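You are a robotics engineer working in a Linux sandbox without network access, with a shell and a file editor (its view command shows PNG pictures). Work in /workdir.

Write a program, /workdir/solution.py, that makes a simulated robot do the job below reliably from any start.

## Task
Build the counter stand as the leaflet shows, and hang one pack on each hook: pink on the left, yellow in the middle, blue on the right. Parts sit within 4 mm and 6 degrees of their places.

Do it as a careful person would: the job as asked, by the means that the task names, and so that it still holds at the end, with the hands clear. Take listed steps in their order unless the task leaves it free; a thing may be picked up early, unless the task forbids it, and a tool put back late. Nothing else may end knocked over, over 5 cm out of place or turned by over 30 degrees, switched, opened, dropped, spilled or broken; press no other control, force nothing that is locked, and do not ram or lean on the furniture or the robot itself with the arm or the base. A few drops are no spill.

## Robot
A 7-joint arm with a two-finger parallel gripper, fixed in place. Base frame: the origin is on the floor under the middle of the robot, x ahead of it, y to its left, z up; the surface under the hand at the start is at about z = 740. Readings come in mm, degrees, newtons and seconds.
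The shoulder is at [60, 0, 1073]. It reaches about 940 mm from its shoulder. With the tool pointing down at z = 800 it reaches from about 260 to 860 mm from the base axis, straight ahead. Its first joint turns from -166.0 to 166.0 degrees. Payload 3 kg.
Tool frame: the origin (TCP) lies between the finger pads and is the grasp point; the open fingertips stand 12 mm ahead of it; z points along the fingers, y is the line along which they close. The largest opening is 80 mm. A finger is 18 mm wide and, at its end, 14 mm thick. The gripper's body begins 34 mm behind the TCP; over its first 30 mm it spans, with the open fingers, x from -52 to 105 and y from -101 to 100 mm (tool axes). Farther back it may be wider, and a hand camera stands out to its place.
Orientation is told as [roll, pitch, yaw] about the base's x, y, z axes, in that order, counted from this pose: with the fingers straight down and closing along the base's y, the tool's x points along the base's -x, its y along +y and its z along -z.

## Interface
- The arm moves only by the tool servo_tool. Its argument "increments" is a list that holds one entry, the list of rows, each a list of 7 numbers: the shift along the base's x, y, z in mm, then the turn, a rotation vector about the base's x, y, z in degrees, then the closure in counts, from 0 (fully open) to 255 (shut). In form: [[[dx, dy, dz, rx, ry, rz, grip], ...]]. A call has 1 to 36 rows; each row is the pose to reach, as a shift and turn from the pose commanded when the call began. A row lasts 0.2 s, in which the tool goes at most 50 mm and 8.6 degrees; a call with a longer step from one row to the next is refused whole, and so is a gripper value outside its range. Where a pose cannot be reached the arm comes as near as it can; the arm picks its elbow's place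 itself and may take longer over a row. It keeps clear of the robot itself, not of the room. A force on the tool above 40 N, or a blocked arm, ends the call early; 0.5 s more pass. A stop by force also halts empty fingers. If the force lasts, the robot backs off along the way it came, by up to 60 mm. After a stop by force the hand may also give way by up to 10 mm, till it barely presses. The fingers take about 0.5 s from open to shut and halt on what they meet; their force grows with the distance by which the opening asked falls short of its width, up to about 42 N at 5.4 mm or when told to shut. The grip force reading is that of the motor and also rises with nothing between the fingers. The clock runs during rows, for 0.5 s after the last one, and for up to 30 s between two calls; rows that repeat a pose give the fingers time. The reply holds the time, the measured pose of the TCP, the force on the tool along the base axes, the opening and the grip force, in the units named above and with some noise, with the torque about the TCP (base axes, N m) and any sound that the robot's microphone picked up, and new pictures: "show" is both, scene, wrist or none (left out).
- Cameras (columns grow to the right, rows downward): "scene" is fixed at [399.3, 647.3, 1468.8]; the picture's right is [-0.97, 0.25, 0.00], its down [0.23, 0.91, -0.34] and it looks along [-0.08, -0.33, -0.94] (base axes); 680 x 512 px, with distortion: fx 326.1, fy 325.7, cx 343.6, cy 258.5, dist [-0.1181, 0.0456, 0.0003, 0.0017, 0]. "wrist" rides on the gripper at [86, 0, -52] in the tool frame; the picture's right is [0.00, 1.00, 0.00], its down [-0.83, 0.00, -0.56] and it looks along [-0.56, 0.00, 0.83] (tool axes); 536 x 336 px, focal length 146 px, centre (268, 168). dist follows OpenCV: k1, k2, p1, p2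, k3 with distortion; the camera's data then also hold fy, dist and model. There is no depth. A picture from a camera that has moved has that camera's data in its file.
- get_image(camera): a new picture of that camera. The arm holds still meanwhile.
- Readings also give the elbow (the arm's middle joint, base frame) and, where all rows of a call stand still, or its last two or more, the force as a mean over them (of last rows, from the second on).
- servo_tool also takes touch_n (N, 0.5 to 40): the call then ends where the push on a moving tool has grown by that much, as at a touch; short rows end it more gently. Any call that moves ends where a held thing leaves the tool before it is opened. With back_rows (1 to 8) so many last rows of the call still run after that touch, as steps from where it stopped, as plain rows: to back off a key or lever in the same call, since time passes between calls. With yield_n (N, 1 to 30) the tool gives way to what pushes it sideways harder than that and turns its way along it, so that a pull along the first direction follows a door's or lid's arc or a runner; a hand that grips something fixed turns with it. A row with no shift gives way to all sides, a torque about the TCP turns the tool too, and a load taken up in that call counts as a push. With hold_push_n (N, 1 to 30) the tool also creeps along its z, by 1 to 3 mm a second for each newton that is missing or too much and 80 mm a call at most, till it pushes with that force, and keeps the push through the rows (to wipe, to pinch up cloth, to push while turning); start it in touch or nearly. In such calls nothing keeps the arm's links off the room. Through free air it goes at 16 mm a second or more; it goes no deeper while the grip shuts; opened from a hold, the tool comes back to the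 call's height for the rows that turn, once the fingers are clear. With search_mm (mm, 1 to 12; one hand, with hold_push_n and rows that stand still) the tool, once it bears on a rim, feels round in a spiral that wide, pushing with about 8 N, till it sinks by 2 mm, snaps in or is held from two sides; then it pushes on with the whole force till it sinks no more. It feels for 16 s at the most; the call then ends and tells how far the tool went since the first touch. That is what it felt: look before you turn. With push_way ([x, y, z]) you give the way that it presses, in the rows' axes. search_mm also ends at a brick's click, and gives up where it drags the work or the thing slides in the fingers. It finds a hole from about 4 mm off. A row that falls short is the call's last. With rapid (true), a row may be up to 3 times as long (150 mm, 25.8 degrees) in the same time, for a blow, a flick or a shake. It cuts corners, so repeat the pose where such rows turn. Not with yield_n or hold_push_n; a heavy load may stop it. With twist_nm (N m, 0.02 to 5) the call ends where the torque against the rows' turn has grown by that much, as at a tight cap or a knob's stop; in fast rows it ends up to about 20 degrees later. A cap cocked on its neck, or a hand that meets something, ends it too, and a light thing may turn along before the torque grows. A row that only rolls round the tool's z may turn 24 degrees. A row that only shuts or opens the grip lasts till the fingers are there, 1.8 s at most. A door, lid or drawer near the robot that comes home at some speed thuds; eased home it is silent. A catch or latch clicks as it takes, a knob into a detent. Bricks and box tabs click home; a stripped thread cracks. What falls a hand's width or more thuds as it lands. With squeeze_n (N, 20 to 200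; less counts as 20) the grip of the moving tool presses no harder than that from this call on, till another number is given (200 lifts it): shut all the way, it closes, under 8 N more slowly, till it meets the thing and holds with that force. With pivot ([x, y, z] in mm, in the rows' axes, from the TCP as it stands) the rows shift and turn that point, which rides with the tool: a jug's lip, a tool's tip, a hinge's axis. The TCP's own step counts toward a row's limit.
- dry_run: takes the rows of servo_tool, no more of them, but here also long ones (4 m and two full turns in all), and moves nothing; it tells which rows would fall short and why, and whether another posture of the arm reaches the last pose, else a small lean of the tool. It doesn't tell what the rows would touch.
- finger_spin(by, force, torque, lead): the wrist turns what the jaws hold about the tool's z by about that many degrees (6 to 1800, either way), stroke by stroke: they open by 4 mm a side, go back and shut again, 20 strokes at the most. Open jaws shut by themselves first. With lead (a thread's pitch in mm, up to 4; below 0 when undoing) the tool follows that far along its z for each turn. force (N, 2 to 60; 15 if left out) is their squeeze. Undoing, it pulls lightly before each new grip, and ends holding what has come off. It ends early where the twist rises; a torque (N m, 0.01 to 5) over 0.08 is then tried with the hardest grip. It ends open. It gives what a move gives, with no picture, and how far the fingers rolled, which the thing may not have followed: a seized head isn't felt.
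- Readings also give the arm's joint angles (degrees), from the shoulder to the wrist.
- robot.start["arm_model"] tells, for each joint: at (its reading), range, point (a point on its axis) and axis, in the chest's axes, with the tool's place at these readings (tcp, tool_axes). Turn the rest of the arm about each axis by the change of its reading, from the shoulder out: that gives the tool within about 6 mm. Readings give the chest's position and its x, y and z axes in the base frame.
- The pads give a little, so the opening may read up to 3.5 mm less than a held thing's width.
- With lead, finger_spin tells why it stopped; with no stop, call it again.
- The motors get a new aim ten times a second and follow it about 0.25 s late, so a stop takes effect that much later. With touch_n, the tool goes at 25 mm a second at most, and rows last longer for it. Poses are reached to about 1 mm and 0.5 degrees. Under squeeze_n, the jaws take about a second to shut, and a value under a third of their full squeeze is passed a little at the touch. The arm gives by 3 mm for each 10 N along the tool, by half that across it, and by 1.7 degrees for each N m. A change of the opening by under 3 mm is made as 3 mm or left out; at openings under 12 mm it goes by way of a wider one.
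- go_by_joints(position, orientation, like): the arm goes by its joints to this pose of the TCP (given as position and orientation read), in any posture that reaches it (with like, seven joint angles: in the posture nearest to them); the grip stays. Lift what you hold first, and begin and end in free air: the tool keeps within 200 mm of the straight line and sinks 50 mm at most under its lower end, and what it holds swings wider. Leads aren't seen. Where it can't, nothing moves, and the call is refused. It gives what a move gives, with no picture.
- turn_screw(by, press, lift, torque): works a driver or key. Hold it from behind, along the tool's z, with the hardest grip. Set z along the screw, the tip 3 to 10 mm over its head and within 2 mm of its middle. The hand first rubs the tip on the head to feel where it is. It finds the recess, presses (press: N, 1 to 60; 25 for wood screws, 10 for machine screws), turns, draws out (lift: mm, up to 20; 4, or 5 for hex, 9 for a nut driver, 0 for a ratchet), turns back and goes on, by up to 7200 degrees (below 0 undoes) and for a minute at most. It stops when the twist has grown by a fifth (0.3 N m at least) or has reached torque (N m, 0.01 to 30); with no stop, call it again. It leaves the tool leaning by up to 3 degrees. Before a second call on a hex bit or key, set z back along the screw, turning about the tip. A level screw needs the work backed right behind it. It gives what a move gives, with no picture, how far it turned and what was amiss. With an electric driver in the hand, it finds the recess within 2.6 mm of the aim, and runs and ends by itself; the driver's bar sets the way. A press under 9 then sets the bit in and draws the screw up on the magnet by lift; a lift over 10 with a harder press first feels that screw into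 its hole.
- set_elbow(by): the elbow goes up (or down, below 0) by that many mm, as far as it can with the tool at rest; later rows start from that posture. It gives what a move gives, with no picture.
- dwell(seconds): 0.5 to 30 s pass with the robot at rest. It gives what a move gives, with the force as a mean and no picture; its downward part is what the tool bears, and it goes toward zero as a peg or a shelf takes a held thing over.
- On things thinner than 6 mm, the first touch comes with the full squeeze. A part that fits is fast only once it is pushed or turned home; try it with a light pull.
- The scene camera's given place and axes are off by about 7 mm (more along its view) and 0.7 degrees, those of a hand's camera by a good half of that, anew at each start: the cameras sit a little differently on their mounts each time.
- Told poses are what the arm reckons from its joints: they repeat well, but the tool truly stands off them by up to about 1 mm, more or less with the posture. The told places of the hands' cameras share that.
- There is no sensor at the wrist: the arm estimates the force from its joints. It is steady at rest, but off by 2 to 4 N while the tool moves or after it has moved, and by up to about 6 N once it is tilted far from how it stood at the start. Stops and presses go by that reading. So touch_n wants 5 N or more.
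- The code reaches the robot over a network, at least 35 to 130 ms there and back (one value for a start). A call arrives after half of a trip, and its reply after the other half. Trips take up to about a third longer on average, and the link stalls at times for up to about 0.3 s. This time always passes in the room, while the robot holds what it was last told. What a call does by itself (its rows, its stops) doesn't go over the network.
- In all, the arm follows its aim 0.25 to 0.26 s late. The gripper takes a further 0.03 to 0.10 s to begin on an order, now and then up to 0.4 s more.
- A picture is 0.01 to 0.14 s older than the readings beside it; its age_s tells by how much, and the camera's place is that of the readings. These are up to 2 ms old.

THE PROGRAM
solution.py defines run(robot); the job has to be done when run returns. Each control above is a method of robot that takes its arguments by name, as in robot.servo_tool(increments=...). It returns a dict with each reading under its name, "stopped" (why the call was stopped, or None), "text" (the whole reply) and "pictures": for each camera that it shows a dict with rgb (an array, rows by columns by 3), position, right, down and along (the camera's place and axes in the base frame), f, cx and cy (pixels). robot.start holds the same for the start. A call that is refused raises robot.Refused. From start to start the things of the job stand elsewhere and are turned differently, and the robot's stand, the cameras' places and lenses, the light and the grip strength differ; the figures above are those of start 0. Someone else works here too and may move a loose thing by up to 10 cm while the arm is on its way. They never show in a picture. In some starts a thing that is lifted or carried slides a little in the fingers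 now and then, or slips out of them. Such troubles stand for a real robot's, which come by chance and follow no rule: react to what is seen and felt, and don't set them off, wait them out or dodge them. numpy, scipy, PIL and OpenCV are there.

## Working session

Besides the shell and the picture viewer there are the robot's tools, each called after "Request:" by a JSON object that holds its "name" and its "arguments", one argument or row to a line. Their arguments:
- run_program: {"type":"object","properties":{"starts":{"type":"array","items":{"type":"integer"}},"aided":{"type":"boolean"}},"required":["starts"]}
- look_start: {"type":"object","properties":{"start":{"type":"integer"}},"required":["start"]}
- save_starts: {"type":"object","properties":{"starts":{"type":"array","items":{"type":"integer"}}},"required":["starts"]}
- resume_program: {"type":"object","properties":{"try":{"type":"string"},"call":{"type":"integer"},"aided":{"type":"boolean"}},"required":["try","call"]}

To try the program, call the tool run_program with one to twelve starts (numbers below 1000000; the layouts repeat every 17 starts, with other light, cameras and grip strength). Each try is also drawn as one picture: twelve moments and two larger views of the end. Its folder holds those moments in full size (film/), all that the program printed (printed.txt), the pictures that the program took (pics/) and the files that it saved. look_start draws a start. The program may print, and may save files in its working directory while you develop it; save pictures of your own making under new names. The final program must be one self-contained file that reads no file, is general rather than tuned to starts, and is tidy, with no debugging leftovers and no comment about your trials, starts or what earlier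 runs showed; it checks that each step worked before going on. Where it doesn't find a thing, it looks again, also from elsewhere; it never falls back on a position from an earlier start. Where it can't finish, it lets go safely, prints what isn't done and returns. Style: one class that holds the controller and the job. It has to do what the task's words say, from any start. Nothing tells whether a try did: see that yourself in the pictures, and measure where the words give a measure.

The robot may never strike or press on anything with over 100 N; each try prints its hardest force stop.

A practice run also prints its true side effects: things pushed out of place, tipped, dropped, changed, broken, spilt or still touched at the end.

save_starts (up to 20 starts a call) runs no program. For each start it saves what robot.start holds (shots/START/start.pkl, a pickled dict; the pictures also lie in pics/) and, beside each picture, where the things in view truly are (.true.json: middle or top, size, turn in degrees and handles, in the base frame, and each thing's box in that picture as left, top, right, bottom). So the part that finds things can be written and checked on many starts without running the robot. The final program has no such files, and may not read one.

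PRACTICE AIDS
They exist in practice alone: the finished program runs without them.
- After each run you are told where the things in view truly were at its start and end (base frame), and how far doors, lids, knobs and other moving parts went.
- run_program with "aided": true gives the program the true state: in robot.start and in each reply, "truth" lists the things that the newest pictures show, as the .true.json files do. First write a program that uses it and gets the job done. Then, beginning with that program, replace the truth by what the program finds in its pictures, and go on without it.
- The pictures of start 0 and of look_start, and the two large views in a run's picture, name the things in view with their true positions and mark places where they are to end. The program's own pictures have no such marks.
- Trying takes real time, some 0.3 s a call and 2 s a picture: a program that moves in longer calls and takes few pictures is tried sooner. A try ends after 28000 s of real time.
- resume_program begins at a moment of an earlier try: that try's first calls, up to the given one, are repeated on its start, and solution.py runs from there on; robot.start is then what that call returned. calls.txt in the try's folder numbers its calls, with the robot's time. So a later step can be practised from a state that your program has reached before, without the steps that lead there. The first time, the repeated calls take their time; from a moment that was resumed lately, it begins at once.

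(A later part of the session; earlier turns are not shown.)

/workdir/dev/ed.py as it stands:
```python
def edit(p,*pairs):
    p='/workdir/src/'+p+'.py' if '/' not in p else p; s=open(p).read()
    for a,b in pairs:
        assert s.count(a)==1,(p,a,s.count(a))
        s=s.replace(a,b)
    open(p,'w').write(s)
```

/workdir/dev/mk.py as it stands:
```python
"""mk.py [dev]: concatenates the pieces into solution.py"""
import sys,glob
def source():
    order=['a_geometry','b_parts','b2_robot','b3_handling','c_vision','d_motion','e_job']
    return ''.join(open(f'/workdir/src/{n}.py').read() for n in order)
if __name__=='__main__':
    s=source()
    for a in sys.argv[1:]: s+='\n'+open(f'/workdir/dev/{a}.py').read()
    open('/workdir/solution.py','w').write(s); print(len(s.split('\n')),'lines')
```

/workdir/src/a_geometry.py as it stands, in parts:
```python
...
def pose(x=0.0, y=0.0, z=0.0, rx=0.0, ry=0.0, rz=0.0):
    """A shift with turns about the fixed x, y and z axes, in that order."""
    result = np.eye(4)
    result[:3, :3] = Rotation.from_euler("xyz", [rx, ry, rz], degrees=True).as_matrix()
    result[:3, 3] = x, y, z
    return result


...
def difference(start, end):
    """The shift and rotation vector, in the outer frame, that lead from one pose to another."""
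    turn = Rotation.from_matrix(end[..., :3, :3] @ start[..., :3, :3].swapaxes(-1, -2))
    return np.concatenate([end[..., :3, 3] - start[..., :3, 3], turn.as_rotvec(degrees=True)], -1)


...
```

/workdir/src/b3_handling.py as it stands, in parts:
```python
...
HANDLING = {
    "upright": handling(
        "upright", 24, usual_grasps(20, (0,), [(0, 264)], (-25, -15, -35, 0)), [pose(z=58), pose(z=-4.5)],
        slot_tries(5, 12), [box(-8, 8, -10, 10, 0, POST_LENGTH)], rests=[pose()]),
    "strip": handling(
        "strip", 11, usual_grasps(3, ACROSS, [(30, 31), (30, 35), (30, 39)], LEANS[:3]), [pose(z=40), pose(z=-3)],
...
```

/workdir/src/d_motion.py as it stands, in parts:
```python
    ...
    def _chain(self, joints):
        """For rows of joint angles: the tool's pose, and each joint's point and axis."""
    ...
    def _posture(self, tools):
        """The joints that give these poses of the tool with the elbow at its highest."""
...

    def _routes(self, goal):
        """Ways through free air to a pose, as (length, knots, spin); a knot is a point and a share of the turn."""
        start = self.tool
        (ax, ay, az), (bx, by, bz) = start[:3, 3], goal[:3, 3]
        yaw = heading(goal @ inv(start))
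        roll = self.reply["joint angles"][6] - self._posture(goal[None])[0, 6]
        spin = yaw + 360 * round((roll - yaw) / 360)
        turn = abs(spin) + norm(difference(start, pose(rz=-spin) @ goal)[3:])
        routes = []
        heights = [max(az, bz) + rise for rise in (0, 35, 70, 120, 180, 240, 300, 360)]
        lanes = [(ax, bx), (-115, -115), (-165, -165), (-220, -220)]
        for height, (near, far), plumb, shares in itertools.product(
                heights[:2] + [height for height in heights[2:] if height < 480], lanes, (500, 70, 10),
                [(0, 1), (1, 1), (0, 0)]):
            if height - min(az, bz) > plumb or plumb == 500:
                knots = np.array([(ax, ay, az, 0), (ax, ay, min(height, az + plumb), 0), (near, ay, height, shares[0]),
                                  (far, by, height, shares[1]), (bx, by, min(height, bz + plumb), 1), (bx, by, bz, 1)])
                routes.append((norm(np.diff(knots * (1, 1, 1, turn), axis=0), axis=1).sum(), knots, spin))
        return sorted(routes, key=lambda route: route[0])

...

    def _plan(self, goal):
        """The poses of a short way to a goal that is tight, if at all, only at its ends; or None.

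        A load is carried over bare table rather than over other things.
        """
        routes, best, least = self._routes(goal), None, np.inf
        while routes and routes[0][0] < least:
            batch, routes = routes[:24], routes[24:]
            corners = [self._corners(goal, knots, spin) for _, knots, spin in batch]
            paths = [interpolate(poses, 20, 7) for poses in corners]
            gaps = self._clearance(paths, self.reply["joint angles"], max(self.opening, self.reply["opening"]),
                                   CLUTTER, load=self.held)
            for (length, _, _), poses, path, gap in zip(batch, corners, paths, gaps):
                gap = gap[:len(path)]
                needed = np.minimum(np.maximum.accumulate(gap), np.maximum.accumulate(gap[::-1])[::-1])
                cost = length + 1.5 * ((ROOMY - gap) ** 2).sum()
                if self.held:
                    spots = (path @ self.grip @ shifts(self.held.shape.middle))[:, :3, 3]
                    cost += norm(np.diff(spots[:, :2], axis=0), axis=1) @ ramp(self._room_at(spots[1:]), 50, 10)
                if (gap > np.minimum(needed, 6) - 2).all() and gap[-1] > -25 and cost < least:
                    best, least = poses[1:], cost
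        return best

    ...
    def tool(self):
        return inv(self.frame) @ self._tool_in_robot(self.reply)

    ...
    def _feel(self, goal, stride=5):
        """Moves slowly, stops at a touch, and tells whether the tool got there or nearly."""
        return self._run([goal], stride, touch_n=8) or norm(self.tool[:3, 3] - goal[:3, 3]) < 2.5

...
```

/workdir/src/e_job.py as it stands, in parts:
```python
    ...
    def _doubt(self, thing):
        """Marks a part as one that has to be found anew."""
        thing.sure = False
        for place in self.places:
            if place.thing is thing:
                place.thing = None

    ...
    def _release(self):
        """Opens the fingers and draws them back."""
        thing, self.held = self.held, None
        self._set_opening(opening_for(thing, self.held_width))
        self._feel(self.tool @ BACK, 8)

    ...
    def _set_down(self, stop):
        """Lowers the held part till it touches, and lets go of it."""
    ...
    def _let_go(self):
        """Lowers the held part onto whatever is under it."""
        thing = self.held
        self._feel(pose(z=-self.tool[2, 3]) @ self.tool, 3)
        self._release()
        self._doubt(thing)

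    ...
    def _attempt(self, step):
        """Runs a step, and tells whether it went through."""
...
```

```bash
cd /workdir/dev; ./py <<'E'
from ed import edit
s=open('/workdir/src/d_motion.py').read()
a=s.index('    def _routes(self, goal):'); b=s.index('    def _plan(self, goal):')
new='''    def _turns(self, goal):
        """The tool's poses as the joints go evenly to a goal; a tool that turns like that keeps them in range."""
        start, end = np.array(self.reply["joint angles"]), self._posture(goal[None])[0]
        between = np.linspace(start, end, 2 + int(np.abs(end - start)[4:].max() / 40))[1:]
        return np.array([self.tool, *self._chain(between)[0][:-1], goal])

    @staticmethod
    def _routes(turns):
        """Ways through free air, the shortest first, as (length, knots); a knot is a point and a share of the turns."""
        (ax, ay, az), (bx, by, bz) = turns[[0, -1], :3, 3]
        angle = norm(difference(turns[:-1], turns[1:])[:, 3:], axis=1).sum()
        routes = []
        heights = [max(az, bz) + rise for rise in (0, 35, 70, 120, 180, 240, 300, 360)]
        lanes = [(ax, bx), (-115, -115), (-165, -165), (-220, -220)]
        for height, (near, far), plumb, shares in itertools.product(
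                heights[:2] + [height for height in heights[2:] if height < 480], lanes, (500, 70, 10),
                [(0, 1), (1, 1), (0, 0)]):
            if height - min(az, bz) > plumb or plumb == 500:
                knots = np.array([(ax, ay, az, 0), (ax, ay, min(height, az + plumb), 0), (near, ay, height, shares[0]),
                                  (far, by, height, shares[1]), (bx, by, min(height, bz + plumb), 1), (bx, by, bz, 1)])
                routes.append((norm(np.diff(knots * (1, 1, 1, angle), axis=0), axis=1).sum(), knots))
        return sorted(routes, key=lambda route: route[0])

    @staticmethod
    def _corners(knots, turns):
        """The poses of a route."""
        corners = [turns[0]]
        for a, b in zip(knots, knots[1:]):
            for *point, share in np.linspace(a, b, len(turns) if b[3] > a[3] else 2)[1:]:
                corners.append(turns[round(share * (len(turns) - 1))].copy())
                corners[-1][:3, 3] = point
        return corners

'''
open('/workdir/src/d_motion.py','w').write(s[:a]+new+s[b:])
edit('d_motion',
("        routes, best, least = self._routes(goal), None, np.inf\n","        turns = self._turns(goal)\n        routes, best, least = self._routes(turns), None, np.inf\n"),
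("self._corners(goal, knots, spin) for _, knots, spin in batch","self._corners(knots, turns) for _, knots in batch"),
("for (length, _, _), poses","for (length, _), poses"))
E
(OMP_NUM_THREADS=1 python3 stray.py 0 12 pink > /tmp/a.txt 2>&1 &  (OMP_NUM_THREADS=1 python3 stray.py 0 1 hook;OMP_NUM_THREADS=1 python3 stray.py 8 9 bar; OMP_NUM_THREADS=1 python3 fake.py 0 6 14 ) > /tmp/b.txt 2>&1; wait); cat /tmp/a.txt /tmp/b.txt
```

```text
OK  pink:0 #15 L10 [-192, 99, 7] up -x pi:25(t0s) ->[37,-140,306] pi:9(t90) 6s
OK  pink:1 #15 L3 [-187, 14, 7] up +x pi:25(t22s) !4 ->[32,-122,306] pi:9(t90) 6s
OK  pink:2 #8 L10 [-185, -65, 7] up -x pi:25(t0s) ->[37,-140,306] pi:9(t90) NOWAY 7s
OK  pink:3 #8 L7 [-226, -33, 7] up +x pi:22(t0s) ->[37,-140,306] pi:9(t90) NOWAY 6s
OK  pink:4 #15 L7 [-223, -96, 7] up -x pi:21(t0s) ->[18,108,306] pi:9(t90) 6s
OK  pink:5 #15 L7 [-243, -376, 7] up -x pi:21(t0s) ->[37,-140,306] pi:9(t90) 6s
OK  pink:6 #15 L3 [-201, -60, 7] up +x pi:25(t22s) ->[0,103,306] pi:9(t90) 6s
OK  pink:7 #15 L10 [-167, 98, 7] up +x pi:22(t0s) ->[0,103,306] pi:9(t90) 5s
OK  pink:8 #8 L7 [-202, -6, 7] up +x pi:21(t0s) ->[18,108,306] pi:9(t90) 5s
OK  pink:9 #15 L3 [-184, -158, 7] up -x pi:34(t45s) ->[32,-122,306] pi:9(t90) 5s
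OK  pink:10 #15 L7 [-199, -112, 7] up +x pi:21(t0s) ->[37,-140,306] pi:9(t90) 5s
OK  pink:11 #8 L0 [-231, 74, 7] up -x pi:25(t45s) FAULT[  54.   15.   -1.  137. -163.   18. -191.] 3s
OK  hook:0 #11 L10 [-139, -189, 18] up -z ho:27(t45) ->[-213,-140,7] ho:8(t0) 7s
BAD bar:8 #3 L7 [-52, 151, 23] up -z ba:15(t0) ->[0,131,303] NOWAY NOWAY [NFW] ->[-9,140,303] NOWAY NOWAY [NFW] ->[-9,140,303] NOWAY NOWAY [NFW] ->[-9,140,303] NOWAY N 16s
The stand is built and the packs hang on their hooks.
0 up:0 up:0 st:3 ba:1 ho:2 ho:2 ho:1 bl:9 pi:9 ye:9 ba:7(t0r11) ho:1 ho:1 ho:4 bl:9 pi:9 ye:9 he:0 | rows 527s calls 234 pics 61 elbow 9 q3 55 cpu 28
The stand is built and the packs hang on their hooks.
6 up:0 up:0 st:4(t1r-6) ba:0 ho:2 ho:2 ho:0 bl:9 pi:9 ye:9 ba:2 ho:1 ho:2 ho:4 bl:9 pi:9 ye:9 he:0 | rows 540s calls 235 pics 61 elbow 7 q3 47 cpu 25
The stand is built and the packs hang on their hooks.
14 up:0 up:0 he:13 ->[-240, -170, 0] L4 L4 st:0(t0) ba:1 ho:2 ho:2 ho:1 bl:9 pi:9 ye:9 ba:5 ho:1 ho:1 ho:4 bl:9 pi:9 ye:9 he:1(t12) | rows 595s calls 255 pics 71 elbow 10 q3 44 cpu 36
```

```bash
cd /workdir/dev; ./py <<'E'
from ed import edit
edit('e_job',
('''            if cost < np.inf:
                return self._set_down(stop)
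        self._let_go()
''','''            if self.held and cost < np.inf:
                self._attempt(partial(self._set_down, stop))
        if self.held:
            self._feel(pose(z=-self.tool[2, 3]) @ self.tool, 3)
            self._release()
            self._doubt(thing)
'''),
('''    def _let_go(self):
        """Lowers the held part onto whatever is under it."""
        thing = self.held
        self._feel(pose(z=-self.tool[2, 3]) @ self.tool, 3)
        self._release()
        self._doubt(thing)

''',''),
('''"""Sets the held part down: in one of its rests if the grip allows, or else as it is held."""''','''"""Sets the held part down: in one of its rests, or as it is held, or at last on whatever is under it."""'''),
('''        for rests in (HANDLING[thing.name].rests, [as_held]):
            stops''','''        for rests in (HANDLING[thing.name].rests, [as_held]):
            if not self.held:
                return
            stops'''),
("            if self.held and cost < np.inf:","            if cost < np.inf:"),
('''            if self.held and not self._attempt(self._unload) and self.held:
                self._attempt(self._let_go)
''','''            if self.held:
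                self._attempt(self._unload)
'''))
E
python3 mk.py log
```

```text
1702 lines
```

Request:
{"name": "run_program", "arguments": {
  "starts": [14,5,6,7,8,13,2,9],
  "aided": true
}}

```text
start 14: the program ran to its end; ended at 946 s after 425 calls; force stops 0; side effects: none; picture: runs/015_start14/film.png
truly, at the start (base frame, mm): stand upright middle [672.0, 247.0, 890.0], turned -45.0 degrees; stand upright middle [728.0, 191.0, 890.0], turned -45.0 degrees; notched bar middle [293.0, 264.0, 751.0], turned -22.0 degrees; display hook middle [586.0, 197.0, 781.0], turned -45.0 degrees; hair clip pack middle [546.0, 23.0, 794.0], turned -45.0 degrees; display hook middle [615.0, 169.0, 781.0], turned -45.0 degrees; hair band pack middle [602.0, -34.0, 794.0], turned -45.0 degrees; display hook middle [643.0, 141.0, 781.0], turned -45.0 degrees; hair pin pack middle [489.0, 79.0, 794.0], turned -45.0 degrees; notched bar middle [194.0, 554.0, 759.0], turned 47.0 degrees; display hook middle [671.0, 112.0, 781.0], turned -45.0 degrees; hair clip pack middle [643.0, 7.0, 794.0], turned -45.0 degrees; display hook middle [699.0, 84.0, 781.0], turned -45.0 degrees; hair band pack middle [530.0, 120.0, 794.0], turned -45.0 degrees; display hook middle [728.0, 56.0, 781.0], turned -45.0 degrees; hair pin pack middle [587.0, 64.0, 794.0], turned -45.0 degrees
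truly, at the end (base frame, mm): stand upright middle [349.0, 476.0, 896.0], turned -45.0 degrees; stand upright middle [547.0, 278.0, 896.0], turned -45.0 degrees; notched bar middle [443.0, 371.0, 980.0], turned -45.0 degrees; display hook middle [424.0, 352.0, 984.0], turned -45.0 degrees; hair clip pack middle [359.0, 412.0, 808.0], turned -45.0 degrees; display hook middle [424.0, 354.0, 862.0], turned -45.0 degrees; hair band pack middle [419.0, 348.0, 930.0], turned -45.0 degrees; display hook middle [484.0, 294.0, 862.0], turned -45.0 degrees; hair pin pack middle [480.0, 289.0, 808.0], turned -45.0 degrees; notched bar middle [443.0, 373.0, 858.0], turned -45.0 degrees; display hook middle [363.0, 414.0, 862.0], turned -45.0 degrees; hair clip pack middle [360.0, 409.0, 930.0], turned -45.0 degrees; display hook middle [364.0, 412.0, 984.0], turned -45.0 degrees; hair band pack middle [420.0, 353.0, 808.0], turned -46.0 degrees; display hook middle [484.0, 291.0, 984.0], turned -45.0 degrees; hair pin pack middle [480.0, 288.0, 930.0], turned -45.0 degrees
The stand is built and the packs hang on their hooks.
real 1182 cpu 108 calls 426

start 5: the program ran to its end; ended at 730 s after 331 calls; force stops 0; side effects: none; picture: runs/015_start5/film.png
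truly, at the start (base frame, mm): stand upright middle [672.0, 318.0, 890.0], turned -45.0 degrees; stand upright middle [728.0, 261.0, 890.0], turned -45.0 degrees; notched bar middle [234.0, 566.0, 759.0], turned 45.0 degrees; display hook middle [586.0, 268.0, 781.0], turned -45.0 degrees; hair clip pack middle [546.0, 93.0, 794.0], turned -45.0 degrees; display hook middle [615.0, 240.0, 781.0], turned -45.0 degrees; hair band pack middle [602.0, 37.0, 794.0], turned -45.0 degrees; display hook middle [643.0, 212.0, 781.0], turned -45.0 degrees; hair pin pack middle [489.0, 150.0, 794.0], turned -45.0 degrees; notched bar middle [199.0, 602.0, 759.0], turned 45.0 degrees; display hook middle [671.0, 183.0, 781.0], turned -45.0 degrees; hair clip pack middle [643.0, 78.0, 794.0], turned -45.0 degrees; display hook middle [699.0, 155.0, 781.0], turned -45.0 degrees; hair band pack middle [530.0, 191.0, 794.0], turned -45.0 degrees; display hook middle [728.0, 127.0, 781.0], turned -45.0 degrees; hair pin pack middle [587.0, 134.0, 794.0], turned -45.0 degrees
truly, at the end (base frame, mm): stand upright middle [349.0, 547.0, 896.0], turned -45.0 degrees; stand upright middle [547.0, 349.0, 896.0], turned -45.0 degrees; notched bar middle [443.0, 444.0, 858.0], turned -45.0 degrees; display hook middle [423.0, 423.0, 984.0], turned -45.0 degrees; hair clip pack middle [360.0, 483.0, 808.0], turned -45.0 degrees; display hook middle [423.0, 425.0, 862.0], turned -45.0 degrees; hair band pack middle [419.0, 419.0, 930.0], turned -46.0 degrees; display hook middle [484.0, 364.0, 862.0], turned -45.0 degrees; hair pin pack middle [481.0, 359.0, 808.0], turned -45.0 degrees; notched bar middle [442.0, 443.0, 980.0], turned -45.0 degrees; display hook middle [363.0,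 485.0, 862.0], turned -45.0 degrees; hair clip pack middle [359.0, 480.0, 930.0], turned -45.0 degrees; display hook middle [362.0, 484.0, 984.0], turned -45.0 degrees; hair band pack middle [420.0, 421.0, 808.0], turned -45.0 degrees; display hook middle [483.0, 363.0, 984.0], turned -45.0 degrees; hair pin pack middle [480.0, 360.0, 930.0], turned -45.0 degrees
The stand is built and the packs hang on their hooks.
real 985 cpu 70 calls 332

start 6: the program ran to its end; ended at 1025 s after 473 calls; force stops 0; side effects: none; picture: runs/015_start6/film.png
truly, at the start (base frame, mm): stand upright middle [742.0, 176.0, 890.0], turned -45.0 degrees; stand upright middle [799.0, 120.0, 890.0], turned -45.0 degrees; notched bar middle [292.0, 436.0, 759.0], turned 44.0 degrees; display hook middle [657.0, 127.0, 781.0], turned -45.0 degrees; hair clip pack middle [617.0, -48.0, 794.0], turned -45.0 degrees; display hook middle [685.0, 98.0, 781.0], turned -45.0 degrees; hair band pack middle [673.0, -105.0, 794.0], turned -45.0 degrees; display hook middle [714.0, 70.0, 781.0], turned -45.0 degrees; hair pin pack middle [560.0, 8.0, 794.0], turned -45.0 degrees; notched bar middle [178.0, 674.0, 751.0], turned -138.0 degrees; display hook middle [742.0, 42.0, 781.0], turned -45.0 degrees; hair clip pack middle [714.0, -64.0, 794.0], turned -45.0 degrees; display hook middle [770.0, 13.0, 781.0], turned -45.0 degrees; hair band pack middle [601.0, 49.0, 794.0], turned -45.0 degrees; display hook middle [798.0, -15.0, 781.0], turned -45.0 degrees; hair pin pack middle [658.0, -7.0, 794.0], turned -45.0 degrees
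truly, at the end (base frame, mm): stand upright middle [419.0, 405.0, 896.0], turned -45.0 degrees; stand upright middle [617.0, 207.0, 896.0], turned -45.0 degrees; notched bar middle [513.0, 301.0, 980.0], turned 135.0 degrees; display hook middle [493.0, 282.0, 984.0], turned -45.0 degrees; hair clip pack middle [431.0, 340.0, 808.0], turned -44.0 degrees; display hook middle [433.0, 342.0, 984.0], turned -45.0 degrees; hair band pack middle [490.0, 278.0, 930.0], turned -45.0 degrees; display hook middle [555.0, 223.0, 862.0], turned -45.0 degrees; hair pin pack middle [551.0, 219.0, 808.0], turned -45.0 degrees; notched bar middle [514.0, 302.0, 858.0], turned 135.0 degrees; display hook middle [435.0, 343.0, 862.0], turned -45.0 degrees; hair clip pack middle [429.0, 340.0, 930.0], turned -44.0 degrees; display hook middle [495.0, 283.0, 862.0], turned -45.0 degrees; hair band pack middle [491.0, 280.0, 808.0], turned -44.0 degrees; display hook middle [553.0, 222.0, 984.0], turned -45.0 degrees; hair pin pack middle [550.0, 219.0, 930.0], turned -45.0 degrees
The stand is built and the packs hang on their hooks.
real 1181 cpu 105 calls 474 #225 the bar slipped out of the fingers #267 the bar slipped out of the fingers #305 the bar slipped out of the fingers

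start 7: the program ran to its end; ended at 713 s after 326 calls; force stops 0; side effects: none; picture: runs/015_start7/film.png
truly, at the start (base frame, mm): stand upright middle [778.0, 283.0, 890.0], turned -45.0 degrees; stand upright middle [834.0, 226.0, 890.0], turned -45.0 degrees; notched bar middle [340.0, 531.0, 759.0], turned 45.0 degrees; display hook middle [692.0, 233.0, 781.0], turned -45.0 degrees; hair clip pack middle [652.0, 58.0, 794.0], turned -45.0 degrees; display hook middle [721.0, 204.0, 781.0], turned -45.0 degrees; hair band pack middle [709.0, 1.0, 794.0], turned -45.0 degrees; display hook middle [749.0, 176.0, 781.0], turned -45.0 degrees; hair pin pack middle [595.0, 115.0, 794.0], turned -45.0 degrees; notched bar middle [305.0, 566.0, 759.0], turned 45.0 degrees; display hook middle [777.0, 148.0, 781.0], turned -45.0 degrees; hair clip pack middle [750.0, 42.0, 794.0], turned -45.0 degrees; display hook middle [805.0, 120.0, 781.0], turned -45.0 degrees; hair band pack middle [636.0, 156.0, 794.0], turned -45.0 degrees; display hook middle [834.0, 91.0, 781.0], turned -45.0 degrees; hair pin pack middle [693.0, 99.0, 794.0], turned -45.0 degrees
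truly, at the end (base frame, mm): stand upright middle [455.0, 511.0, 896.0], turned -45.0 degrees; stand upright middle [653.0, 313.0, 896.0], turned -45.0 degrees; notched bar middle [550.0, 408.0, 858.0], turned -45.0 degrees; display hook middle [530.0, 387.0, 984.0], turned -45.0 degrees; hair clip pack middle [466.0, 446.0, 808.0], turned -45.0 degrees; display hook middle [530.0, 389.0, 862.0], turned -45.0 degrees; hair band pack middle [526.0, 383.0, 930.0], turned -46.0 degrees; display hook middle [591.0, 328.0, 862.0], turned -45.0 degrees; hair pin pack middle [586.0, 323.0, 808.0], turned -45.0 degrees; notched bar middle [549.0, 406.0, 980.0], turned -45.0 degrees; display hook middle [470.0, 449.0, 862.0], turned -45.0 degrees; hair clip pack middle [465.0, 443.0, 930.0], turned -45.0 degrees; display hook middle [469.0, 447.0, 984.0], turned -45.0 degrees; hair band pack middle [526.0, 385.0, 808.0], turned -45.0 degrees; display hook middle [590.0, 327.0, 984.0], turned -45.0 degrees; hair pin pack middle [587.0, 323.0, 930.0], turned -44.0 degrees
The stand is built and the packs hang on their hooks.
real 949 cpu 65 calls 327

start 8: the program ran to its end; ended at 727 s after 339 calls; force stops 0; side effects: none; picture: runs/015_start8/film.png
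truly, at the start (base frame, mm): stand upright middle [672.0, 247.0, 890.0], turned -45.0 degrees; stand upright middle [728.0, 191.0, 890.0], turned -45.0 degrees; notched bar middle [234.0, 496.0, 759.0], turned 45.0 degrees; display hook middle [586.0, 197.0, 781.0], turned -45.0 degrees; hair clip pack middle [546.0, 23.0, 794.0], turned -45.0 degrees; display hook middle [615.0, 169.0, 781.0], turned -45.0 degrees; hair band pack middle [602.0, -34.0, 794.0], turned -45.0 degrees; display hook middle [643.0, 141.0, 781.0], turned -45.0 degrees; hair pin pack middle [489.0, 79.0, 794.0], turned -45.0 degrees; notched bar middle [52.0, 669.0, 751.0], turned -137.0 degrees; display hook middle [671.0, 112.0, 781.0], turned -45.0 degrees; hair clip pack middle [643.0, 7.0, 794.0], turned -45.0 degrees; display hook middle [699.0, 84.0, 781.0], turned -45.0 degrees; hair band pack middle [530.0, 120.0, 794.0], turned -45.0 degrees; display hook middle [728.0, 56.0, 781.0], turned -45.0 degrees; hair pin pack middle [587.0, 64.0, 794.0], turned -45.0 degrees
truly, at the end (base frame, mm): stand upright middle [348.0, 476.0, 896.0], turned -45.0 degrees; stand upright middle [547.0, 278.0, 896.0], turned -45.0 degrees; notched bar middle [444.0, 373.0, 858.0], turned -45.0 degrees; display hook middle [423.0, 353.0, 984.0], turned -45.0 degrees; hair clip pack middle [361.0, 410.0, 808.0], turned -45.0 degrees; display hook middle [425.0, 353.0, 862.0], turned -45.0 degrees; hair band pack middle [419.0, 349.0, 930.0], turned -45.0 degrees; display hook middle [485.0, 293.0, 862.0], turned -45.0 degrees; hair pin pack middle [481.0, 288.0, 808.0], turned -45.0 degrees; notched bar middle [442.0, 372.0, 980.0], turned 135.0 degrees; display hook middle [365.0, 413.0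, 862.0], turned -45.0 degrees; hair clip pack middle [359.0, 410.0, 930.0], turned -45.0 degrees; display hook middle [363.0, 413.0, 984.0], turned -45.0 degrees; hair band pack middle [418.0, 346.0, 807.0], turned -42.0 degrees; display hook middle [483.0, 292.0, 984.0], turned -45.0 degrees; hair pin pack middle [480.0, 289.0, 930.0], turned -45.0 degrees
The stand is built and the packs hang on their hooks.
real 949 cpu 72 calls 340

start 13: the program ran to its end; ended at 2020 s after 911 calls; force stops 0; side effects: none; picture: runs/015_start13/film.png
truly, at the start (base frame, mm): stand upright middle [742.0, 247.0, 890.0], turned -45.0 degrees; stand upright middle [799.0, 191.0, 890.0], turned -45.0 degrees; notched bar middle [617.0, 436.0, 751.0], turned -41.0 degrees; display hook middle [657.0, 197.0, 781.0], turned -45.0 degrees; hair clip pack middle [617.0, 23.0, 794.0], turned -45.0 degrees; display hook middle [685.0, 169.0, 781.0], turned -45.0 degrees; hair band pack middle [673.0, -34.0, 794.0], turned -45.0 degrees; display hook middle [714.0, 141.0, 781.0], turned -45.0 degrees; hair pin pack middle [560.0, 79.0, 794.0], turned -45.0 degrees; notched bar middle [289.0, 508.0, 759.0], turned 46.0 degrees; display hook middle [742.0, 112.0, 781.0], turned -45.0 degrees; hair clip pack middle [714.0, 7.0, 794.0], turned -45.0 degrees; display hook middle [770.0, 84.0, 781.0], turned -45.0 degrees; hair band pack middle [601.0, 120.0, 794.0], turned -45.0 degrees; display hook middle [798.0, 56.0, 781.0], turned -45.0 degrees; hair pin pack middle [658.0, 63.0, 794.0], turned -45.0 degrees
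truly, at the end (base frame, mm): stand upright middle [420.0, 476.0, 896.0], turned -45.0 degrees; stand upright middle [617.0, 278.0, 896.0], turned -45.0 degrees; notched bar middle [514.0, 373.0, 858.0], turned -45.0 degrees; display hook middle [434.0, 412.0, 984.0], turned -45.0 degrees; hair clip pack middle [430.0, 409.0, 808.0], turned -45.0 degrees; display hook middle [555.0, 291.0, 984.0], turned -45.0 degrees; hair band pack middle [491.0, 348.0, 930.0], turned -45.0 degrees; display hook middle [555.0, 294.0, 862.0], turned -45.0 degrees; hair pin pack middle [551.0, 286.0, 930.0], turned -46.0 degrees; notched bar middle [514.0, 371.0, 980.0], turned -45.0 degrees; display hook middle [435.0, 414.0, 862.0], turned -45.0 degrees; hair clip pack middle [430.0, 407.0, 930.0], turned 135.0 degrees; display hook middle [495.0, 354.0, 862.0], turned -45.0 degrees; hair band pack middle [490.0, 350.0, 808.0], turned -45.0 degrees; display hook middle [495.0, 351.0, 984.0], turned -45.0 degrees; hair pin pack middle [550.0, 288.0, 808.0], turned 135.0 degrees
Not done: strip.
real 2200 cpu 226 calls 912 #26 the bar is no longer where it was #85 the strip slipped out of the fingers #235 the strip slipped out of the fingers #264 the fingers met something on their way to the strip #295 the fingers met something on their way to the strip #383 the hook slipped out of the fingers #572 the fingers missed the hook #603 the hook slipped out of the fingers

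start 2: the program ran to its end; ended at 709 s after 321 calls; force stops 0; side effects: none; picture: runs/015_start2/film.png
truly, at the start (base frame, mm): stand upright middle [600.0, -300.0, 890.0], turned -90.0 degrees; stand upright middle [600.0, -380.0, 890.0], turned -90.0 degrees; notched bar middle [328.0, -39.0, 751.0], turned -81.0 degrees; display hook middle [504.0, -275.0, 781.0], turned -90.0 degrees; hair clip pack middle [352.0, -370.0, 794.0], turned -90.0 degrees; display hook middle [504.0, -315.0, 781.0], turned -90.0 degrees; hair band pack middle [352.0, -450.0, 794.0], turned -90.0 degrees; display hook middle [504.0, -355.0, 781.0], turned -90.0 degrees; hair pin pack middle [352.0, -290.0, 794.0], turned -90.0 degrees; notched bar middle [476.0, 455.0, 751.0], turned 153.0 degrees; display hook middle [504.0, -395.0, 781.0], turned -90.0 degrees; hair clip pack middle [410.0, -450.0, 794.0], turned -90.0 degrees; display hook middle [504.0, -435.0, 781.0], turned -90.0 degrees; hair band pack middle [410.0, -290.0, 794.0], turned -90.0 degrees; display hook middle [504.0, -475.0, 781.0], turned -90.0 degrees; hair pin pack middle [410.0, -370.0, 794.0], turned -90.0 degrees
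truly, at the end (base frame, mm): stand upright middle [533.0, 90.0, 896.0], turned -90.0 degrees; stand upright middle [533.0, -190.0, 896.0], turned -90.0 degrees; notched bar middle [526.0, -51.0, 980.0], turned -90.0 degrees; display hook middle [498.0, -51.0, 984.0], turned -90.0 degrees; hair clip pack middle [495.0, 36.0, 808.0], turned -90.0 degrees; display hook middle [500.0, -51.0, 862.0], turned -90.0 degrees; hair band pack middle [493.0, -51.0, 930.0], turned -90.0 degrees; display hook middle [500.0, -136.0, 862.0], turned -90.0 degrees; hair pin pack middle [495.0, -136.0, 808.0], turned -90.0 degrees; notched bar middle [527.0, -50.0, 858.0], turned 90.0 degrees; display hook middle [500.0, 35.0, 862.0], turned -90.0 degrees; hair clip pack middle [493.0, 34.0, 930.0], turned -90.0 degrees; display hook middle [498.0, 34.0, 984.0], turned -90.0 degrees; hair band pack middle [495.0, -51.0, 808.0], turned -90.0 degrees; display hook middle [498.0, -136.0, 984.0], turned -90.0 degrees; hair pin pack middle [494.0, -136.0, 930.0], turned -90.0 degrees
The stand is built and the packs hang on their hooks.
real 937 cpu 68 calls 322

start 9: the program ran to its end; ended at 1256 s after 578 calls; force stops 0; side effects: none; picture: runs/015_start9/film.png
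truly, at the start (base frame, mm): stand upright middle [778.0, 353.0, 890.0], turned -45.0 degrees; stand upright middle [834.0, 297.0, 890.0], turned -45.0 degrees; notched bar middle [333.0, 549.0, 751.0], turned 43.0 degrees; display hook middle [692.0, 303.0, 781.0], turned -45.0 degrees; hair clip pack middle [652.0, 129.0, 794.0], turned -45.0 degrees; display hook middle [721.0, 275.0, 781.0], turned -45.0 degrees; hair band pack middle [709.0, 72.0, 794.0], turned -45.0 degrees; display hook middle [749.0, 247.0, 781.0], turned -45.0 degrees; hair pin pack middle [595.0, 185.0, 794.0], turned -45.0 degrees; notched bar middle [122.0, 777.0, 751.0], turned -131.0 degrees; display hook middle [777.0, 218.0, 781.0], turned -45.0 degrees; hair clip pack middle [750.0, 113.0, 794.0], turned -45.0 degrees; display hook middle [806.0, 190.0, 781.0], turned -45.0 degrees; hair band pack middle [636.0, 226.0, 794.0], turned -45.0 degrees; display hook middle [834.0, 162.0, 781.0], turned -45.0 degrees; hair pin pack middle [693.0, 170.0, 794.0], turned -45.0 degrees
truly, at the end (base frame, mm): stand upright middle [455.0, 582.0, 896.0], turned -45.0 degrees; stand upright middle [653.0, 384.0, 896.0], turned -45.0 degrees; notched bar middle [550.0, 479.0, 858.0], turned 135.0 degrees; display hook middle [469.0, 519.0, 984.0], turned -45.0 degrees; hair clip pack middle [467.0, 516.0, 808.0], turned -45.0 degrees; display hook middle [471.0, 519.0, 862.0], turned -45.0 degrees; hair band pack middle [525.0, 454.0, 930.0], turned -45.0 degrees; display hook middle [591.0, 399.0, 862.0], turned -45.0 degrees; hair pin pack middle [586.0, 395.0, 808.0], turned -45.0 degrees; notched bar middle [549.0, 478.0, 980.0], turned 135.0 degrees; display hook middle [530.0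, 460.0, 862.0], turned -45.0 degrees; hair clip pack middle [465.0, 516.0, 930.0], turned -45.0 degrees; display hook middle [589.0, 398.0, 984.0], turned -45.0 degrees; hair band pack middle [527.0, 456.0, 808.0], turned -45.0 degrees; display hook middle [529.0, 458.0, 984.0], turned -45.0 degrees; hair pin pack middle [586.0, 395.0, 930.0], turned -45.0 degrees
The stand is built and the packs hang on their hooks.
real 1451 cpu 129 calls 579 #78 the bar slipped out of the fingers #115 the fingers met something on their way to the bar #325 the bar is no longer where it was #447 the pink slipped out of the fingers
```

View /workdir/runs/015_start13/film.png

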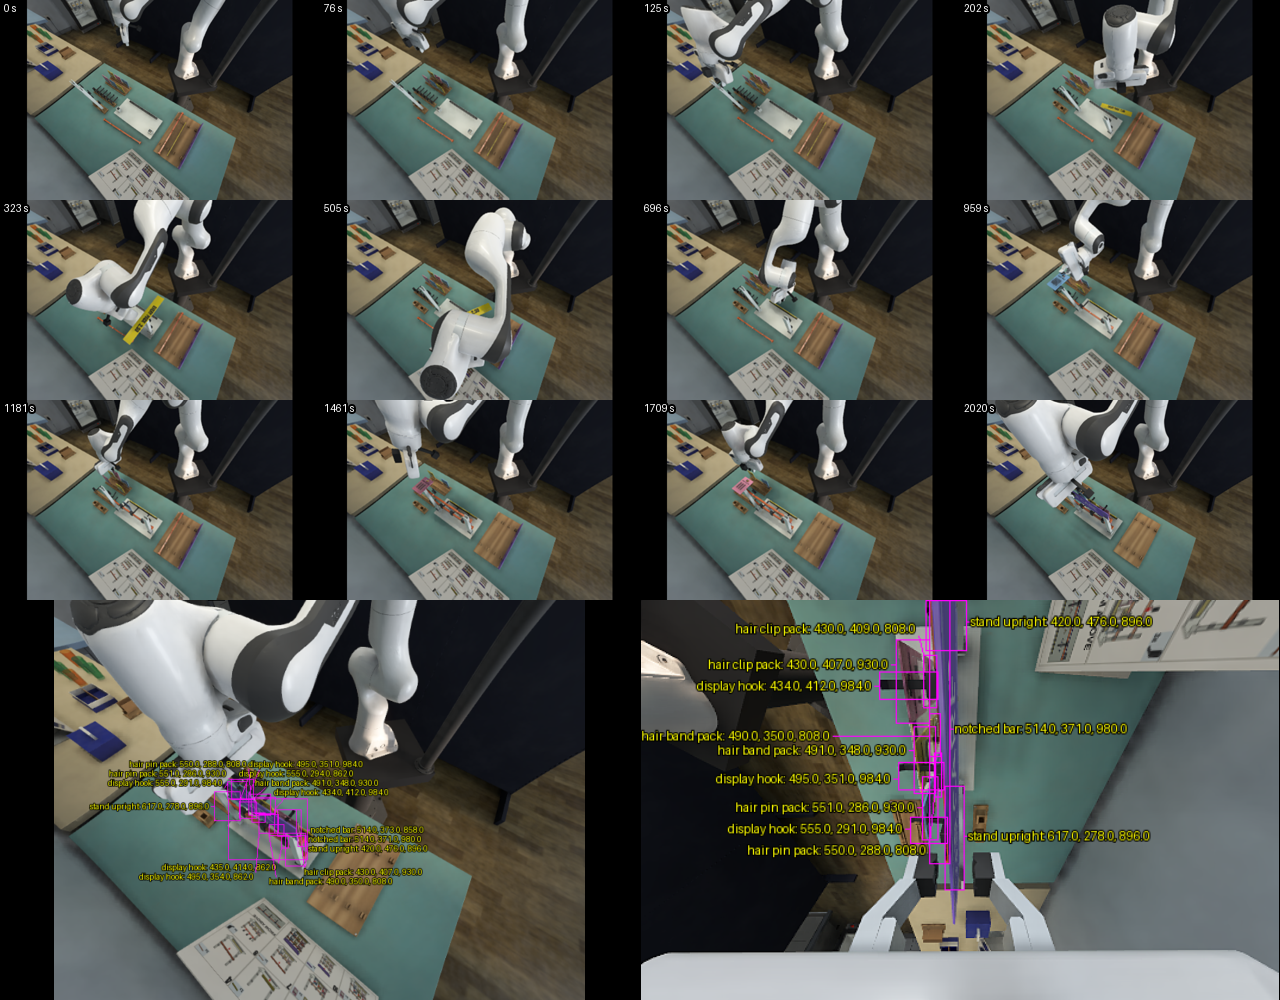

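```bash
cd /workdir; grep -v '^  #' runs/015_start13/log.txt | grep -v '^    fit\|gauge' | cut -c1-200 | sed -n 20,110p
```

```text
    hook 0.65 [ -11.1 -384.5   39.9   -0.2   -2.    -0.1] 
TAKE bar [103.4 -28.    0.7   0.1  -0.2   4.3] tool [104.9 -50.   24.2   0.2  12.1 -85.7] w 8.0 roll 0 cost 7.0  
DOUBT bar [103.4 -28.    0.7   0.1  -0.2   4.3]
MISHAP the bar is no longer where it was
LOCATE bar from call 35
    search bar 3 0.81 [122, -77, 0, 0, 1, -176] | truth-est [ 0.1  0.5 -0.9] tilt 0 0.29 [103, -98, 102, -52, 36, -39] 
    search bar 4 0.85 [121, -77, 1, 0, 0, 4] | truth-est [ 0.1  0.3 -1.2] tilt 0
FOUND bar 0.85 [121.4 -76.7   0.7  -0.1  -0.3   4.2]
TAKE upright [  64.8 -249.5    8.3    0.1   -0.2    1.7] tool [  64.  -249.8  272.3    0.1  -25.2    1.7] w 20.0 roll 0 cost 0.3  
PUT upright [  0.  140.   14.3   0.    0.    0. ]
TAKE upright [  64.7 -329.5    8.     0.1   -0.1   -1. ] tool [  64.1 -330.2  272.     0.2  -25.1   -1. ] w 20.0 roll 0 cost 0.1  
PUT upright [   0.  -140.    14.3    0.     0.     0. ]
TAKE strip [-58.3 301.7   9.6  -0.4   0.1 -88.4] tool [-88.1 300.8  48.8   0.1   0.4   1.6] w 3.0 roll 0 cost 2.5  
PUT strip [-99.   0.  16.   0.   0.   0.]
MISHAP the strip slipped out of the fingers
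LOCATE strip from call 94
    search strip 3 0.96 [-142, 79, 1, -24, -90, 39]  0.45 [-161, 68, 24, 0, -82, -166] 
    search strip 4 0.97 [-142, 79, 1, -177, -89, -168]  0.18 [-72, 37, 85, -45, -5, 150] 
FOUND strip 0.97 [-141.5   79.1    1.2 -177.4  -89.1 -167.7]
TAKE strip [-141.5   79.1    1.2  177.4   89.1   12.3] tool [-158.5   74.6   15.6    0.    -0.   -75.1] w 34.99999999999997 roll 0 cost 18.1 sink astray
SETDOWN strip [ -0.2 123.  300.2 -39.5  90.   50.3]
DOUBT strip [   0.4  122.8  301.1 -169.7   89.9  -80. ]
LOCATE strip from call 125
    search strip 3 0.21 [36, 284, 229, -76, -78, -24]  0.19 [208, 98, 227, -138, -71, 112] 
    search strip 3 0.08 [75, 378, 247, -150, -15, -165]  0.07 [-152, 471, 268, -150, -1, -164] 
    search strip 3 0.11 [-5, -28, 192, -98, 56, -5]  0.05 [-209, 84, 200, -100, -34, 116] 
    search strip 3 0.11 [-44, -402, 120, -77, 32, 0]  0.09 [-227, -183, 242, -9, -3, -180] 
    search strip 3 0.23 [-146, -320, 14, 179, 70, 179] | truth-est [-1.5 -0.  44.5] tilt 0 0.09 [68, -296, 258, -88, -35, 169] 
    search strip 3 0.09 [170, -1, 278, -83, -58, -179]  0.04 [-20, 89, 239, -85, 79, -139] 
    search strip 3 0.09 [-76, 366, 238, -22, -66, -89]  0.09 [187, 383, 113, -56, -28, -11] 
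    search strip 3 0.24 [-30, -291, 136, -88, 34, -7]  0.20 [-217, -506, 224, -13, 11, 177] 
NOTFOUND strip 0.85 [121.4 -76.7   0.7  -0.1  -0.3   4.2]
LOCATE strip from call 179
    search strip 3 0.30 [72, 231, 131, -115, -10, -36]  0.30 [63, 250, 118, -92, -24, -103] 
    search strip 4 0.91 [36, 159, 18, -78, -82, -85]  0.27 [45, 179, 24, -154, 86, 46] 
FOUND strip 0.91 [ 35.6 158.9  18.2 -77.5 -82.3 -84.6]
TAKE strip [ 35.6 158.9  18.2 -77.5 -82.3 -84.6] tool [ 19.1 266.   47.5   0.    7.6 -72.2] w 35.00000000000003 roll 0 cost 20.9 sink astray
SETDOWN strip [   8.6  155.6  300.3 -170.5  -90.  -129.7]
DOUBT strip [  8.1 155.9 296.4 116.7 -89.6 -57.1]
LOCATE strip from call 212
    search strip 3 0.45 [-39, 190, 283, -139, -69, -163]  0.41 [39, 45, 225, -140, 8, 5] 
    search strip 4 0.94 [8, 155, 300, -38, -90, 98]  0.57 [2, 147, 287, 0, 6, -121] 
FOUND strip 0.94 [  8.3 154.7 299.6 -38.  -89.5  97.7]
TAKE strip [  8.3 154.7 299.6  38.   89.5 -82.3] tool [-33.2 143.1 299.6  89.6  -0.3 -30.3] w 3.0 roll 0 cost 0.3  astray
PUT strip [-99.   0.  16.   0.   0.   0.]
MISHAP the strip slipped out of the fingers
LOCATE strip from call 244
    search strip 3 0.65 [-100, -1, 22, 0, -12, 180]  0.57 [-108, 0, 41, -176, -85, -4] 
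    search strip 4 0.56 [-106, 2, 36, -179, -42, 0]  0.38 [-93, -22, 34, -4, 66, 177] 
FOUND strip 0.56 [-105.8    1.5   36.1 -178.9  -42.     0.4]
TAKE strip [-105.8    1.5   36.1 -178.9  -42.     0.4] tool [-105.7   47.7   35.6  -44.    15.4   76.1] w 3.0000000000000533 roll -17 cost 30.6  astray
DOUBT strip [-105.8    2.9   37.  -179.8  -42.1    1.2]
MISHAP the fingers met something on their way to the strip
LOCATE strip from call 274
    search strip 3 0.70 [-107, 1, 36, -179, -47, 0]  0.20 [-158, 105, 187, -149, -1, 13] 
    search strip 4 0.59 [-104, 1, 36, -179, -46, 0]  0.45 [-89, 23, 33, -2, 76, 178] 
FOUND strip 0.59 [-104.1    1.2   36.4 -179.   -45.9   -0.4]
TAKE strip [-104.1    1.2   36.4 -179.   -45.9   -0.4] tool [-104.   -23.8   36.1   45.9    0.7  -89.7] w 3.0000000000000533 roll 17 cost 36.1  astray
DOUBT strip [-105.     1.2   38.2 -179.5   45.8 -179.8]
MISHAP the fingers met something on their way to the strip
LOCATE strip from call 304
    search strip 3 0.72 [-108, 1, 37, -179, 46, -179]  0.23 [-142, 102, 155, -135, 2, 28] 
    search strip 4 0.59 [-104, 2, 37, -180, -45, 0]  0.42 [-104, 1, 23, -1, 65, -1] 
FOUND strip 0.59 [-104.3    1.6   37.  -179.6  -45.5    0.2]
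TAKE bar [121.4 -76.7   0.7  -0.1  -0.3   4.2] tool [119.7 -54.7  24.1  -0.3   0.1  94.2] w 8.0 roll 0 cost 2.2  astray
PUT bar [-12.7   0.5 105.5   0.    0.    0.1]
TAKE hook [ -10.9 -304.6   40.1    0.    -2.    -0.2] tool [ -11.3 -304.6   54.     2.1  -19.   -90.9] w 15.1 roll 0 cost 1.9  
PUT hook [-12.2 -84.3 122.5   0.    0.    0. ]
TAKE hook [ -10.9 -344.8   40.    -0.2   -1.9   -0.5] tool [ -11.4 -344.7   54.    -2.   -18.8   90.1] w 15.1 roll 0 cost 1.8  
PUT hook [-12.5  85.5 123.1   0.    0.    0. ]
TAKE hook [ -10.8 -264.8   40.1   -0.    -2.    -0.2] tool [ -11.3 -264.8   54.1   -2.    12.    89.4] w 15.1 roll 0 cost 1.1  
PUT hook [-12.5   0.5 123.4   0.    0.    0. ]
MISHAP the hook slipped out of the fingers
LOCATE hook from call 392
    search hook 3 0.40 [-302, -273, 207, 179, 8, 101]  0.25 [-293, -337, 246, -139, -66, 106] 
    search hook 4 0.70 [-123, -324, 24, 90, 59, -2] | truth-est [5.9 4.  6.3] tilt 0 0.58 [-42, -281, 13, 99, 49, 24] 
FOUND hook 0.70 [-123.4 -323.9   23.5   89.6   59.3   -2. ]
TAKE blue [-131.5 -319.4    8.2    0.1   -0.     0.4] tool [-131.4 -340.5  100.7    0.     0.1  -89.6] w 2.2 roll 0 cost 6.2  
DOUBT hook [-123.4 -323.9   23.5   89.6   59.3   -2. ]
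SETDOWN blue [  35.8 -138.4  305.5 -142.1  -89.6  142.3]
DOUBT blue [  36.4 -138.5  303.6 -179.6  -88.9  179.6]
LOCATE blue from call 419
    search blue 3 0.20 [-224, -195, 303, 92, 69, 175]  0.09 [-212, -254, 283, -109, 53, -12] 
    search blue 3 0.57 [-311, 397, 259, 7, 80, -83]  0.23 [-296, 281, 309, 102, 26, -175] 
    search blue 4 0.32 [126, 395, 106, -159, -6, 100]  0.30 [2, 398, 25, 62, -2, 90] 
    search blue 3 0.31 [114, -9, 325, -90, 5, 41]  0.23 [-165, 66, 311, -97, -65, 32] 
    search blue 4 0.90 [37, -138, 306, -175, -90, 176] | truth-est [ 0.1 -0.4 -1.2] tilt 90 0.54 [-70, -175, 245, 47, 2, 121] 
FOUND blue 0.90 [  36.7 -137.6  306.2 -175.1  -89.8  175.6]
LOCATE hook from call 461
    search hook 3 0.47 [-250, -490, 208, 57, 49, -31]  0.41 [-255, -167, 232, -33, 40, 65] 
    search hook 4 0.69 [-48, -284, 15, 126, 45, 60] | truth-est [-10.1   9.8 -25.5] tilt 90 0.39 [-201, -392, 296, -15, 74, 108] 
```

```bash
cd /workdir; cat > dev/ls.sh <<'E'
#!/bin/bash
# ls.sh RUN START FROM TO : log lines between two call numbers
awk -v a=$3 -v b=$4 '/^  #[0-9]+/{n=substr($1,2)+0} n>=a&&n<=b' /workdir/runs/$(printf %03d $1)_start$2/log.txt | sed 's/  */ /g; s/ q3.*q6 [-0-9]*//' | cut -c1-${5:-170}
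E
chmod +x dev/ls.sh; dev/ls.sh 15 13 78 86; echo; dev/ls.sh 15 13 100 126; echo;  dev/ls.sh 15 13 226 236
```

```text
 #78 179s move [-88. 300.3 100.4 0.3 0. 1.9] F [0.6, 0.3, 0.5] op 13.9
 #79 180s set_elbow [-87.7 300.5 100.9 0.3 0. 1.9] F [0.3, 0.3, -0.3] op 13.9 out of reach, approached as far as the arm can: row 1
 #80 photo
 fit strip 0.61 [-58. 301.8 9.4 0.6 0.5 91.9] moved [ 0.4 0.1 -0.3 -0.5 0.2 0.3] | truth-est [-19.2 -46.5 -9.1] tilt 0
 #81 182s feel [-87.7 302.3 88.5 -0.7 0.6 1.9] F [0.9, -0.5, 0.4] op 13.9
 #82 185s feel [-87.4 300.5 48.9 -0.7 0.6 1.9] F [0.8, 0.1, -0.2] op 13.9
 #83 187s move [-87.4 300.5 49. -0.7 0.6 1.9] F [0.9, 0.3, -0.1] op 2.1
 #84 190s feel [-87.5 300.5 101.1 -0.7 0.6 1.9] F [-0.1, 0.2, 0.2] op 1.9
PUT strip [-99. 0. 16. 0. 0. 0.]
 #85 194s move [-165. 72.2 136.2 0.1 0.2 -75.6] F [0.5, 0.5, 0.3] op 0.0 stopped in row 17: the held thing left the tool; the commanded pose is now the measured one
MISHAP the strip slipped out of the fingers
 #86 199s move [-150.1 389.9 345.4 -0. 0. 0.2] F [0.4, -0.4, 2.1] op 0.0

 #100 229s move [-138.9 74. 205.6 6.3 -16.7 157.5] F [1.0, -0.1, 0.5] op 0.0
 #101 231s move [-135.5 73.9 128.6 0. -20. -179.9] F [-0.3, 0.8, 1.3] op 0.0
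 #102 photo
 #103 234s move [-159.8 51.9 128.5 -0.3 -20. 90.1] F [2.2, 1.0, -1.1] op 0.0
 #104 photo
 #105 238s move [-136.5 74.8 128.7 0.1 -0.1 -0.2] F [0.7, 0.3, 0.7] op 0.0
 #106 photo
 #107 242s move [-158.6 52.1 129.3 0.1 0.3 -89.7] F [0.4, 0.4, 0.8] op 0.0
 #108 photo
 search strip 4 0.97 [-142, 79, 1, -177, -89, -168] 0.18 [-72, 37, 85, -45, -5, 150] 
FOUND strip 0.97 [-141.5 79.1 1.2 -177.4 -89.1 -167.7]
TAKE strip [-141.5 79.1 1.2 177.4 89.1 12.3] tool [-158.5 74.6 15.6 0. -0. -75.1] w 34.99999999999997 roll 0 cost 18.1 sink astray
 #109 250s move [-158.3 74.1 67.3 -0. -0.2 -75.3] F [1.3, 0.2, 0.4] op 45.8
 #110 photo
 fit strip 0.93 [-141.5 78.9 1.2 -173.8 89.2 21.1] moved [ 0.1 -0.2 0.1 0.1 0.1 0. ] 
 #111 252s feel [-158.7 75.3 56. -0.2 0.1 -75. ] F [0.2, 1.3, 0.4] op 45.8
 #112 256s feel [-158.6 74.1 15.6 -0.2 0.1 -75. ] F [0.5, 0.3, 0.7] op 45.8
 #113 258s feel [-158. 74.4 11.5 -0. 0.1 -75. ] F [0.2, 1.4, 0.6] op 45.8 stopped in row 8: the force on the tool changed by as much as was asked; the commanded pose now 
 #114 259s move [-158. 74.4 11.5 -0.1 0.1 -75. ] F [0.3, 1.5, 0.4] op 45.8
 #115 260s move [-157.9 74.3 11.5 -0. 0.1 -74.9] F [0.1, 1.0, -0.2] op 35.0
 #116 263s feel [-158.3 73.9 63.2 -0. 0.1 -74.9] F [1.8, 0.1, -0.1] op 35.0
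SETDOWN strip [ -0.2 123. 300.2 -39.5 90. 50.3]
 #117 271s move [-58.6 116.1 351.2 0.8 -3. 85.8] F [0.5, 0.8, 0.3] op 35.0
 #118 275s move [ -1. 140. 350.7 -1.1 0.2 179.8] F [0.2, -1.1, -0.5] op 35.0
 #119 photo
 gauge strip 0.96 slide [ 0. -0.4 -1.2] [ 0.2 -0.1 0.1] 
 #120 276s feel [ -0.2 140.6 350. -1.1 0.2 -179.7] F [0.6, -1.3, -0.3] op 35.0
 #121 278s feel [ -0.2 139.6 316.2 -0.4 -0. -179.7] F [0.6, 0.1, 1.6] op 35.0
 #122 281s feel [ 0.3 139.9 310.4 -0.6 0.1 179.9] F [0.5, -0.1, 1.5] op 35.0 stopped in row 12: the force on the tool changed by as much as was asked; the commanded pose 
 #123 282s move [ 0.3 139.8 310.5 -0.6 0.1 179.9] F [0.4, -0.1, 0.7] op 46.1
 #124 285s feel [ -0.7 139.1 362.6 -0.6 0.1 179.9] F [-0.9, 0.6, -0.7] op 46.1
DOUBT strip [ 0.4 122.8 301.1 -169.7 89.9 -80. ]
LOCATE strip from call 125
 #125 289s move [ 50.1 55.4 236. 0. -20.1 119.9] F [-0.4, 0.0, -0.2] op 46.1
 #126 290s set_elbow [ 50.6 54.4 235.5 -0.1 -20. 119.9] F [0.2, 0.1, -0.6] op 46.1 out of reach, approached as far as the arm can: row 1

 #226 photo
 #227 544s move [-71.7 175.8 406.3 -0.3 -20. 0.5] F [0.1, 1.3, -0.6] op 46.1
 #228 photo
 search strip 4 0.94 [8, 155, 300, -38, -90, 98] 0.57 [2, 147, 287, 0, 6, -121] 
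FOUND strip 0.94 [ 8.3 154.7 299.6 -38. -89.5 97.7]
TAKE strip [ 8.3 154.7 299.6 38. 89.5 -82.3] tool [-33.2 143.1 299.6 89.6 -0.3 -30.3] w 3.0 roll 0 cost 0.3 astray
 #229 552s move [-59.1 98.2 300. 89.8 -0.1 -30.2] F [1.4, 0.3, -3.3] op 13.0
 #230 photo
 fit strip 0.90 [ 8.3 154.9 298.5 -18.2 89.6 -138.4] moved [ 0. 0.2 -1. 0.2 0.3 0.1] 
 #231 554s feel [-53.1 108. 298.6 89.3 0.2 -30.2] F [2.6, -0.4, -3.1] op 13.0
 #232 558s feel [-33. 143.3 299.3 89.8 -0.1 -30.2] F [2.3, -0.1, -5.4] op 13.0
 #233 559s move [-33. 143.3 299.4 89.8 -0.1 -30.2] F [2.1, 0.0, -5.0] op 2.2
 #234 562s feel [-33.2 143.8 351.1 89.8 -0. -30.2] F [3.1, 0.3, -3.7] op 2.2
PUT strip [-99. 0. 16. 0. 0. 0.]
 #235 568s move [-99.1 -30.4 240.5 0.3 0. 89.9] F [0.8, -1.0, 0.1] op 0.0 heard: thud stopped in row 25: the held thing left the tool; the commanded pose is now the measu
MISHAP the strip slipped out of the fingers
 #236 572s move [-170.4 -330. 344.8 -0. -0.2 -0.1] F [0.2, 0.7, 0.6] op 0.0
```

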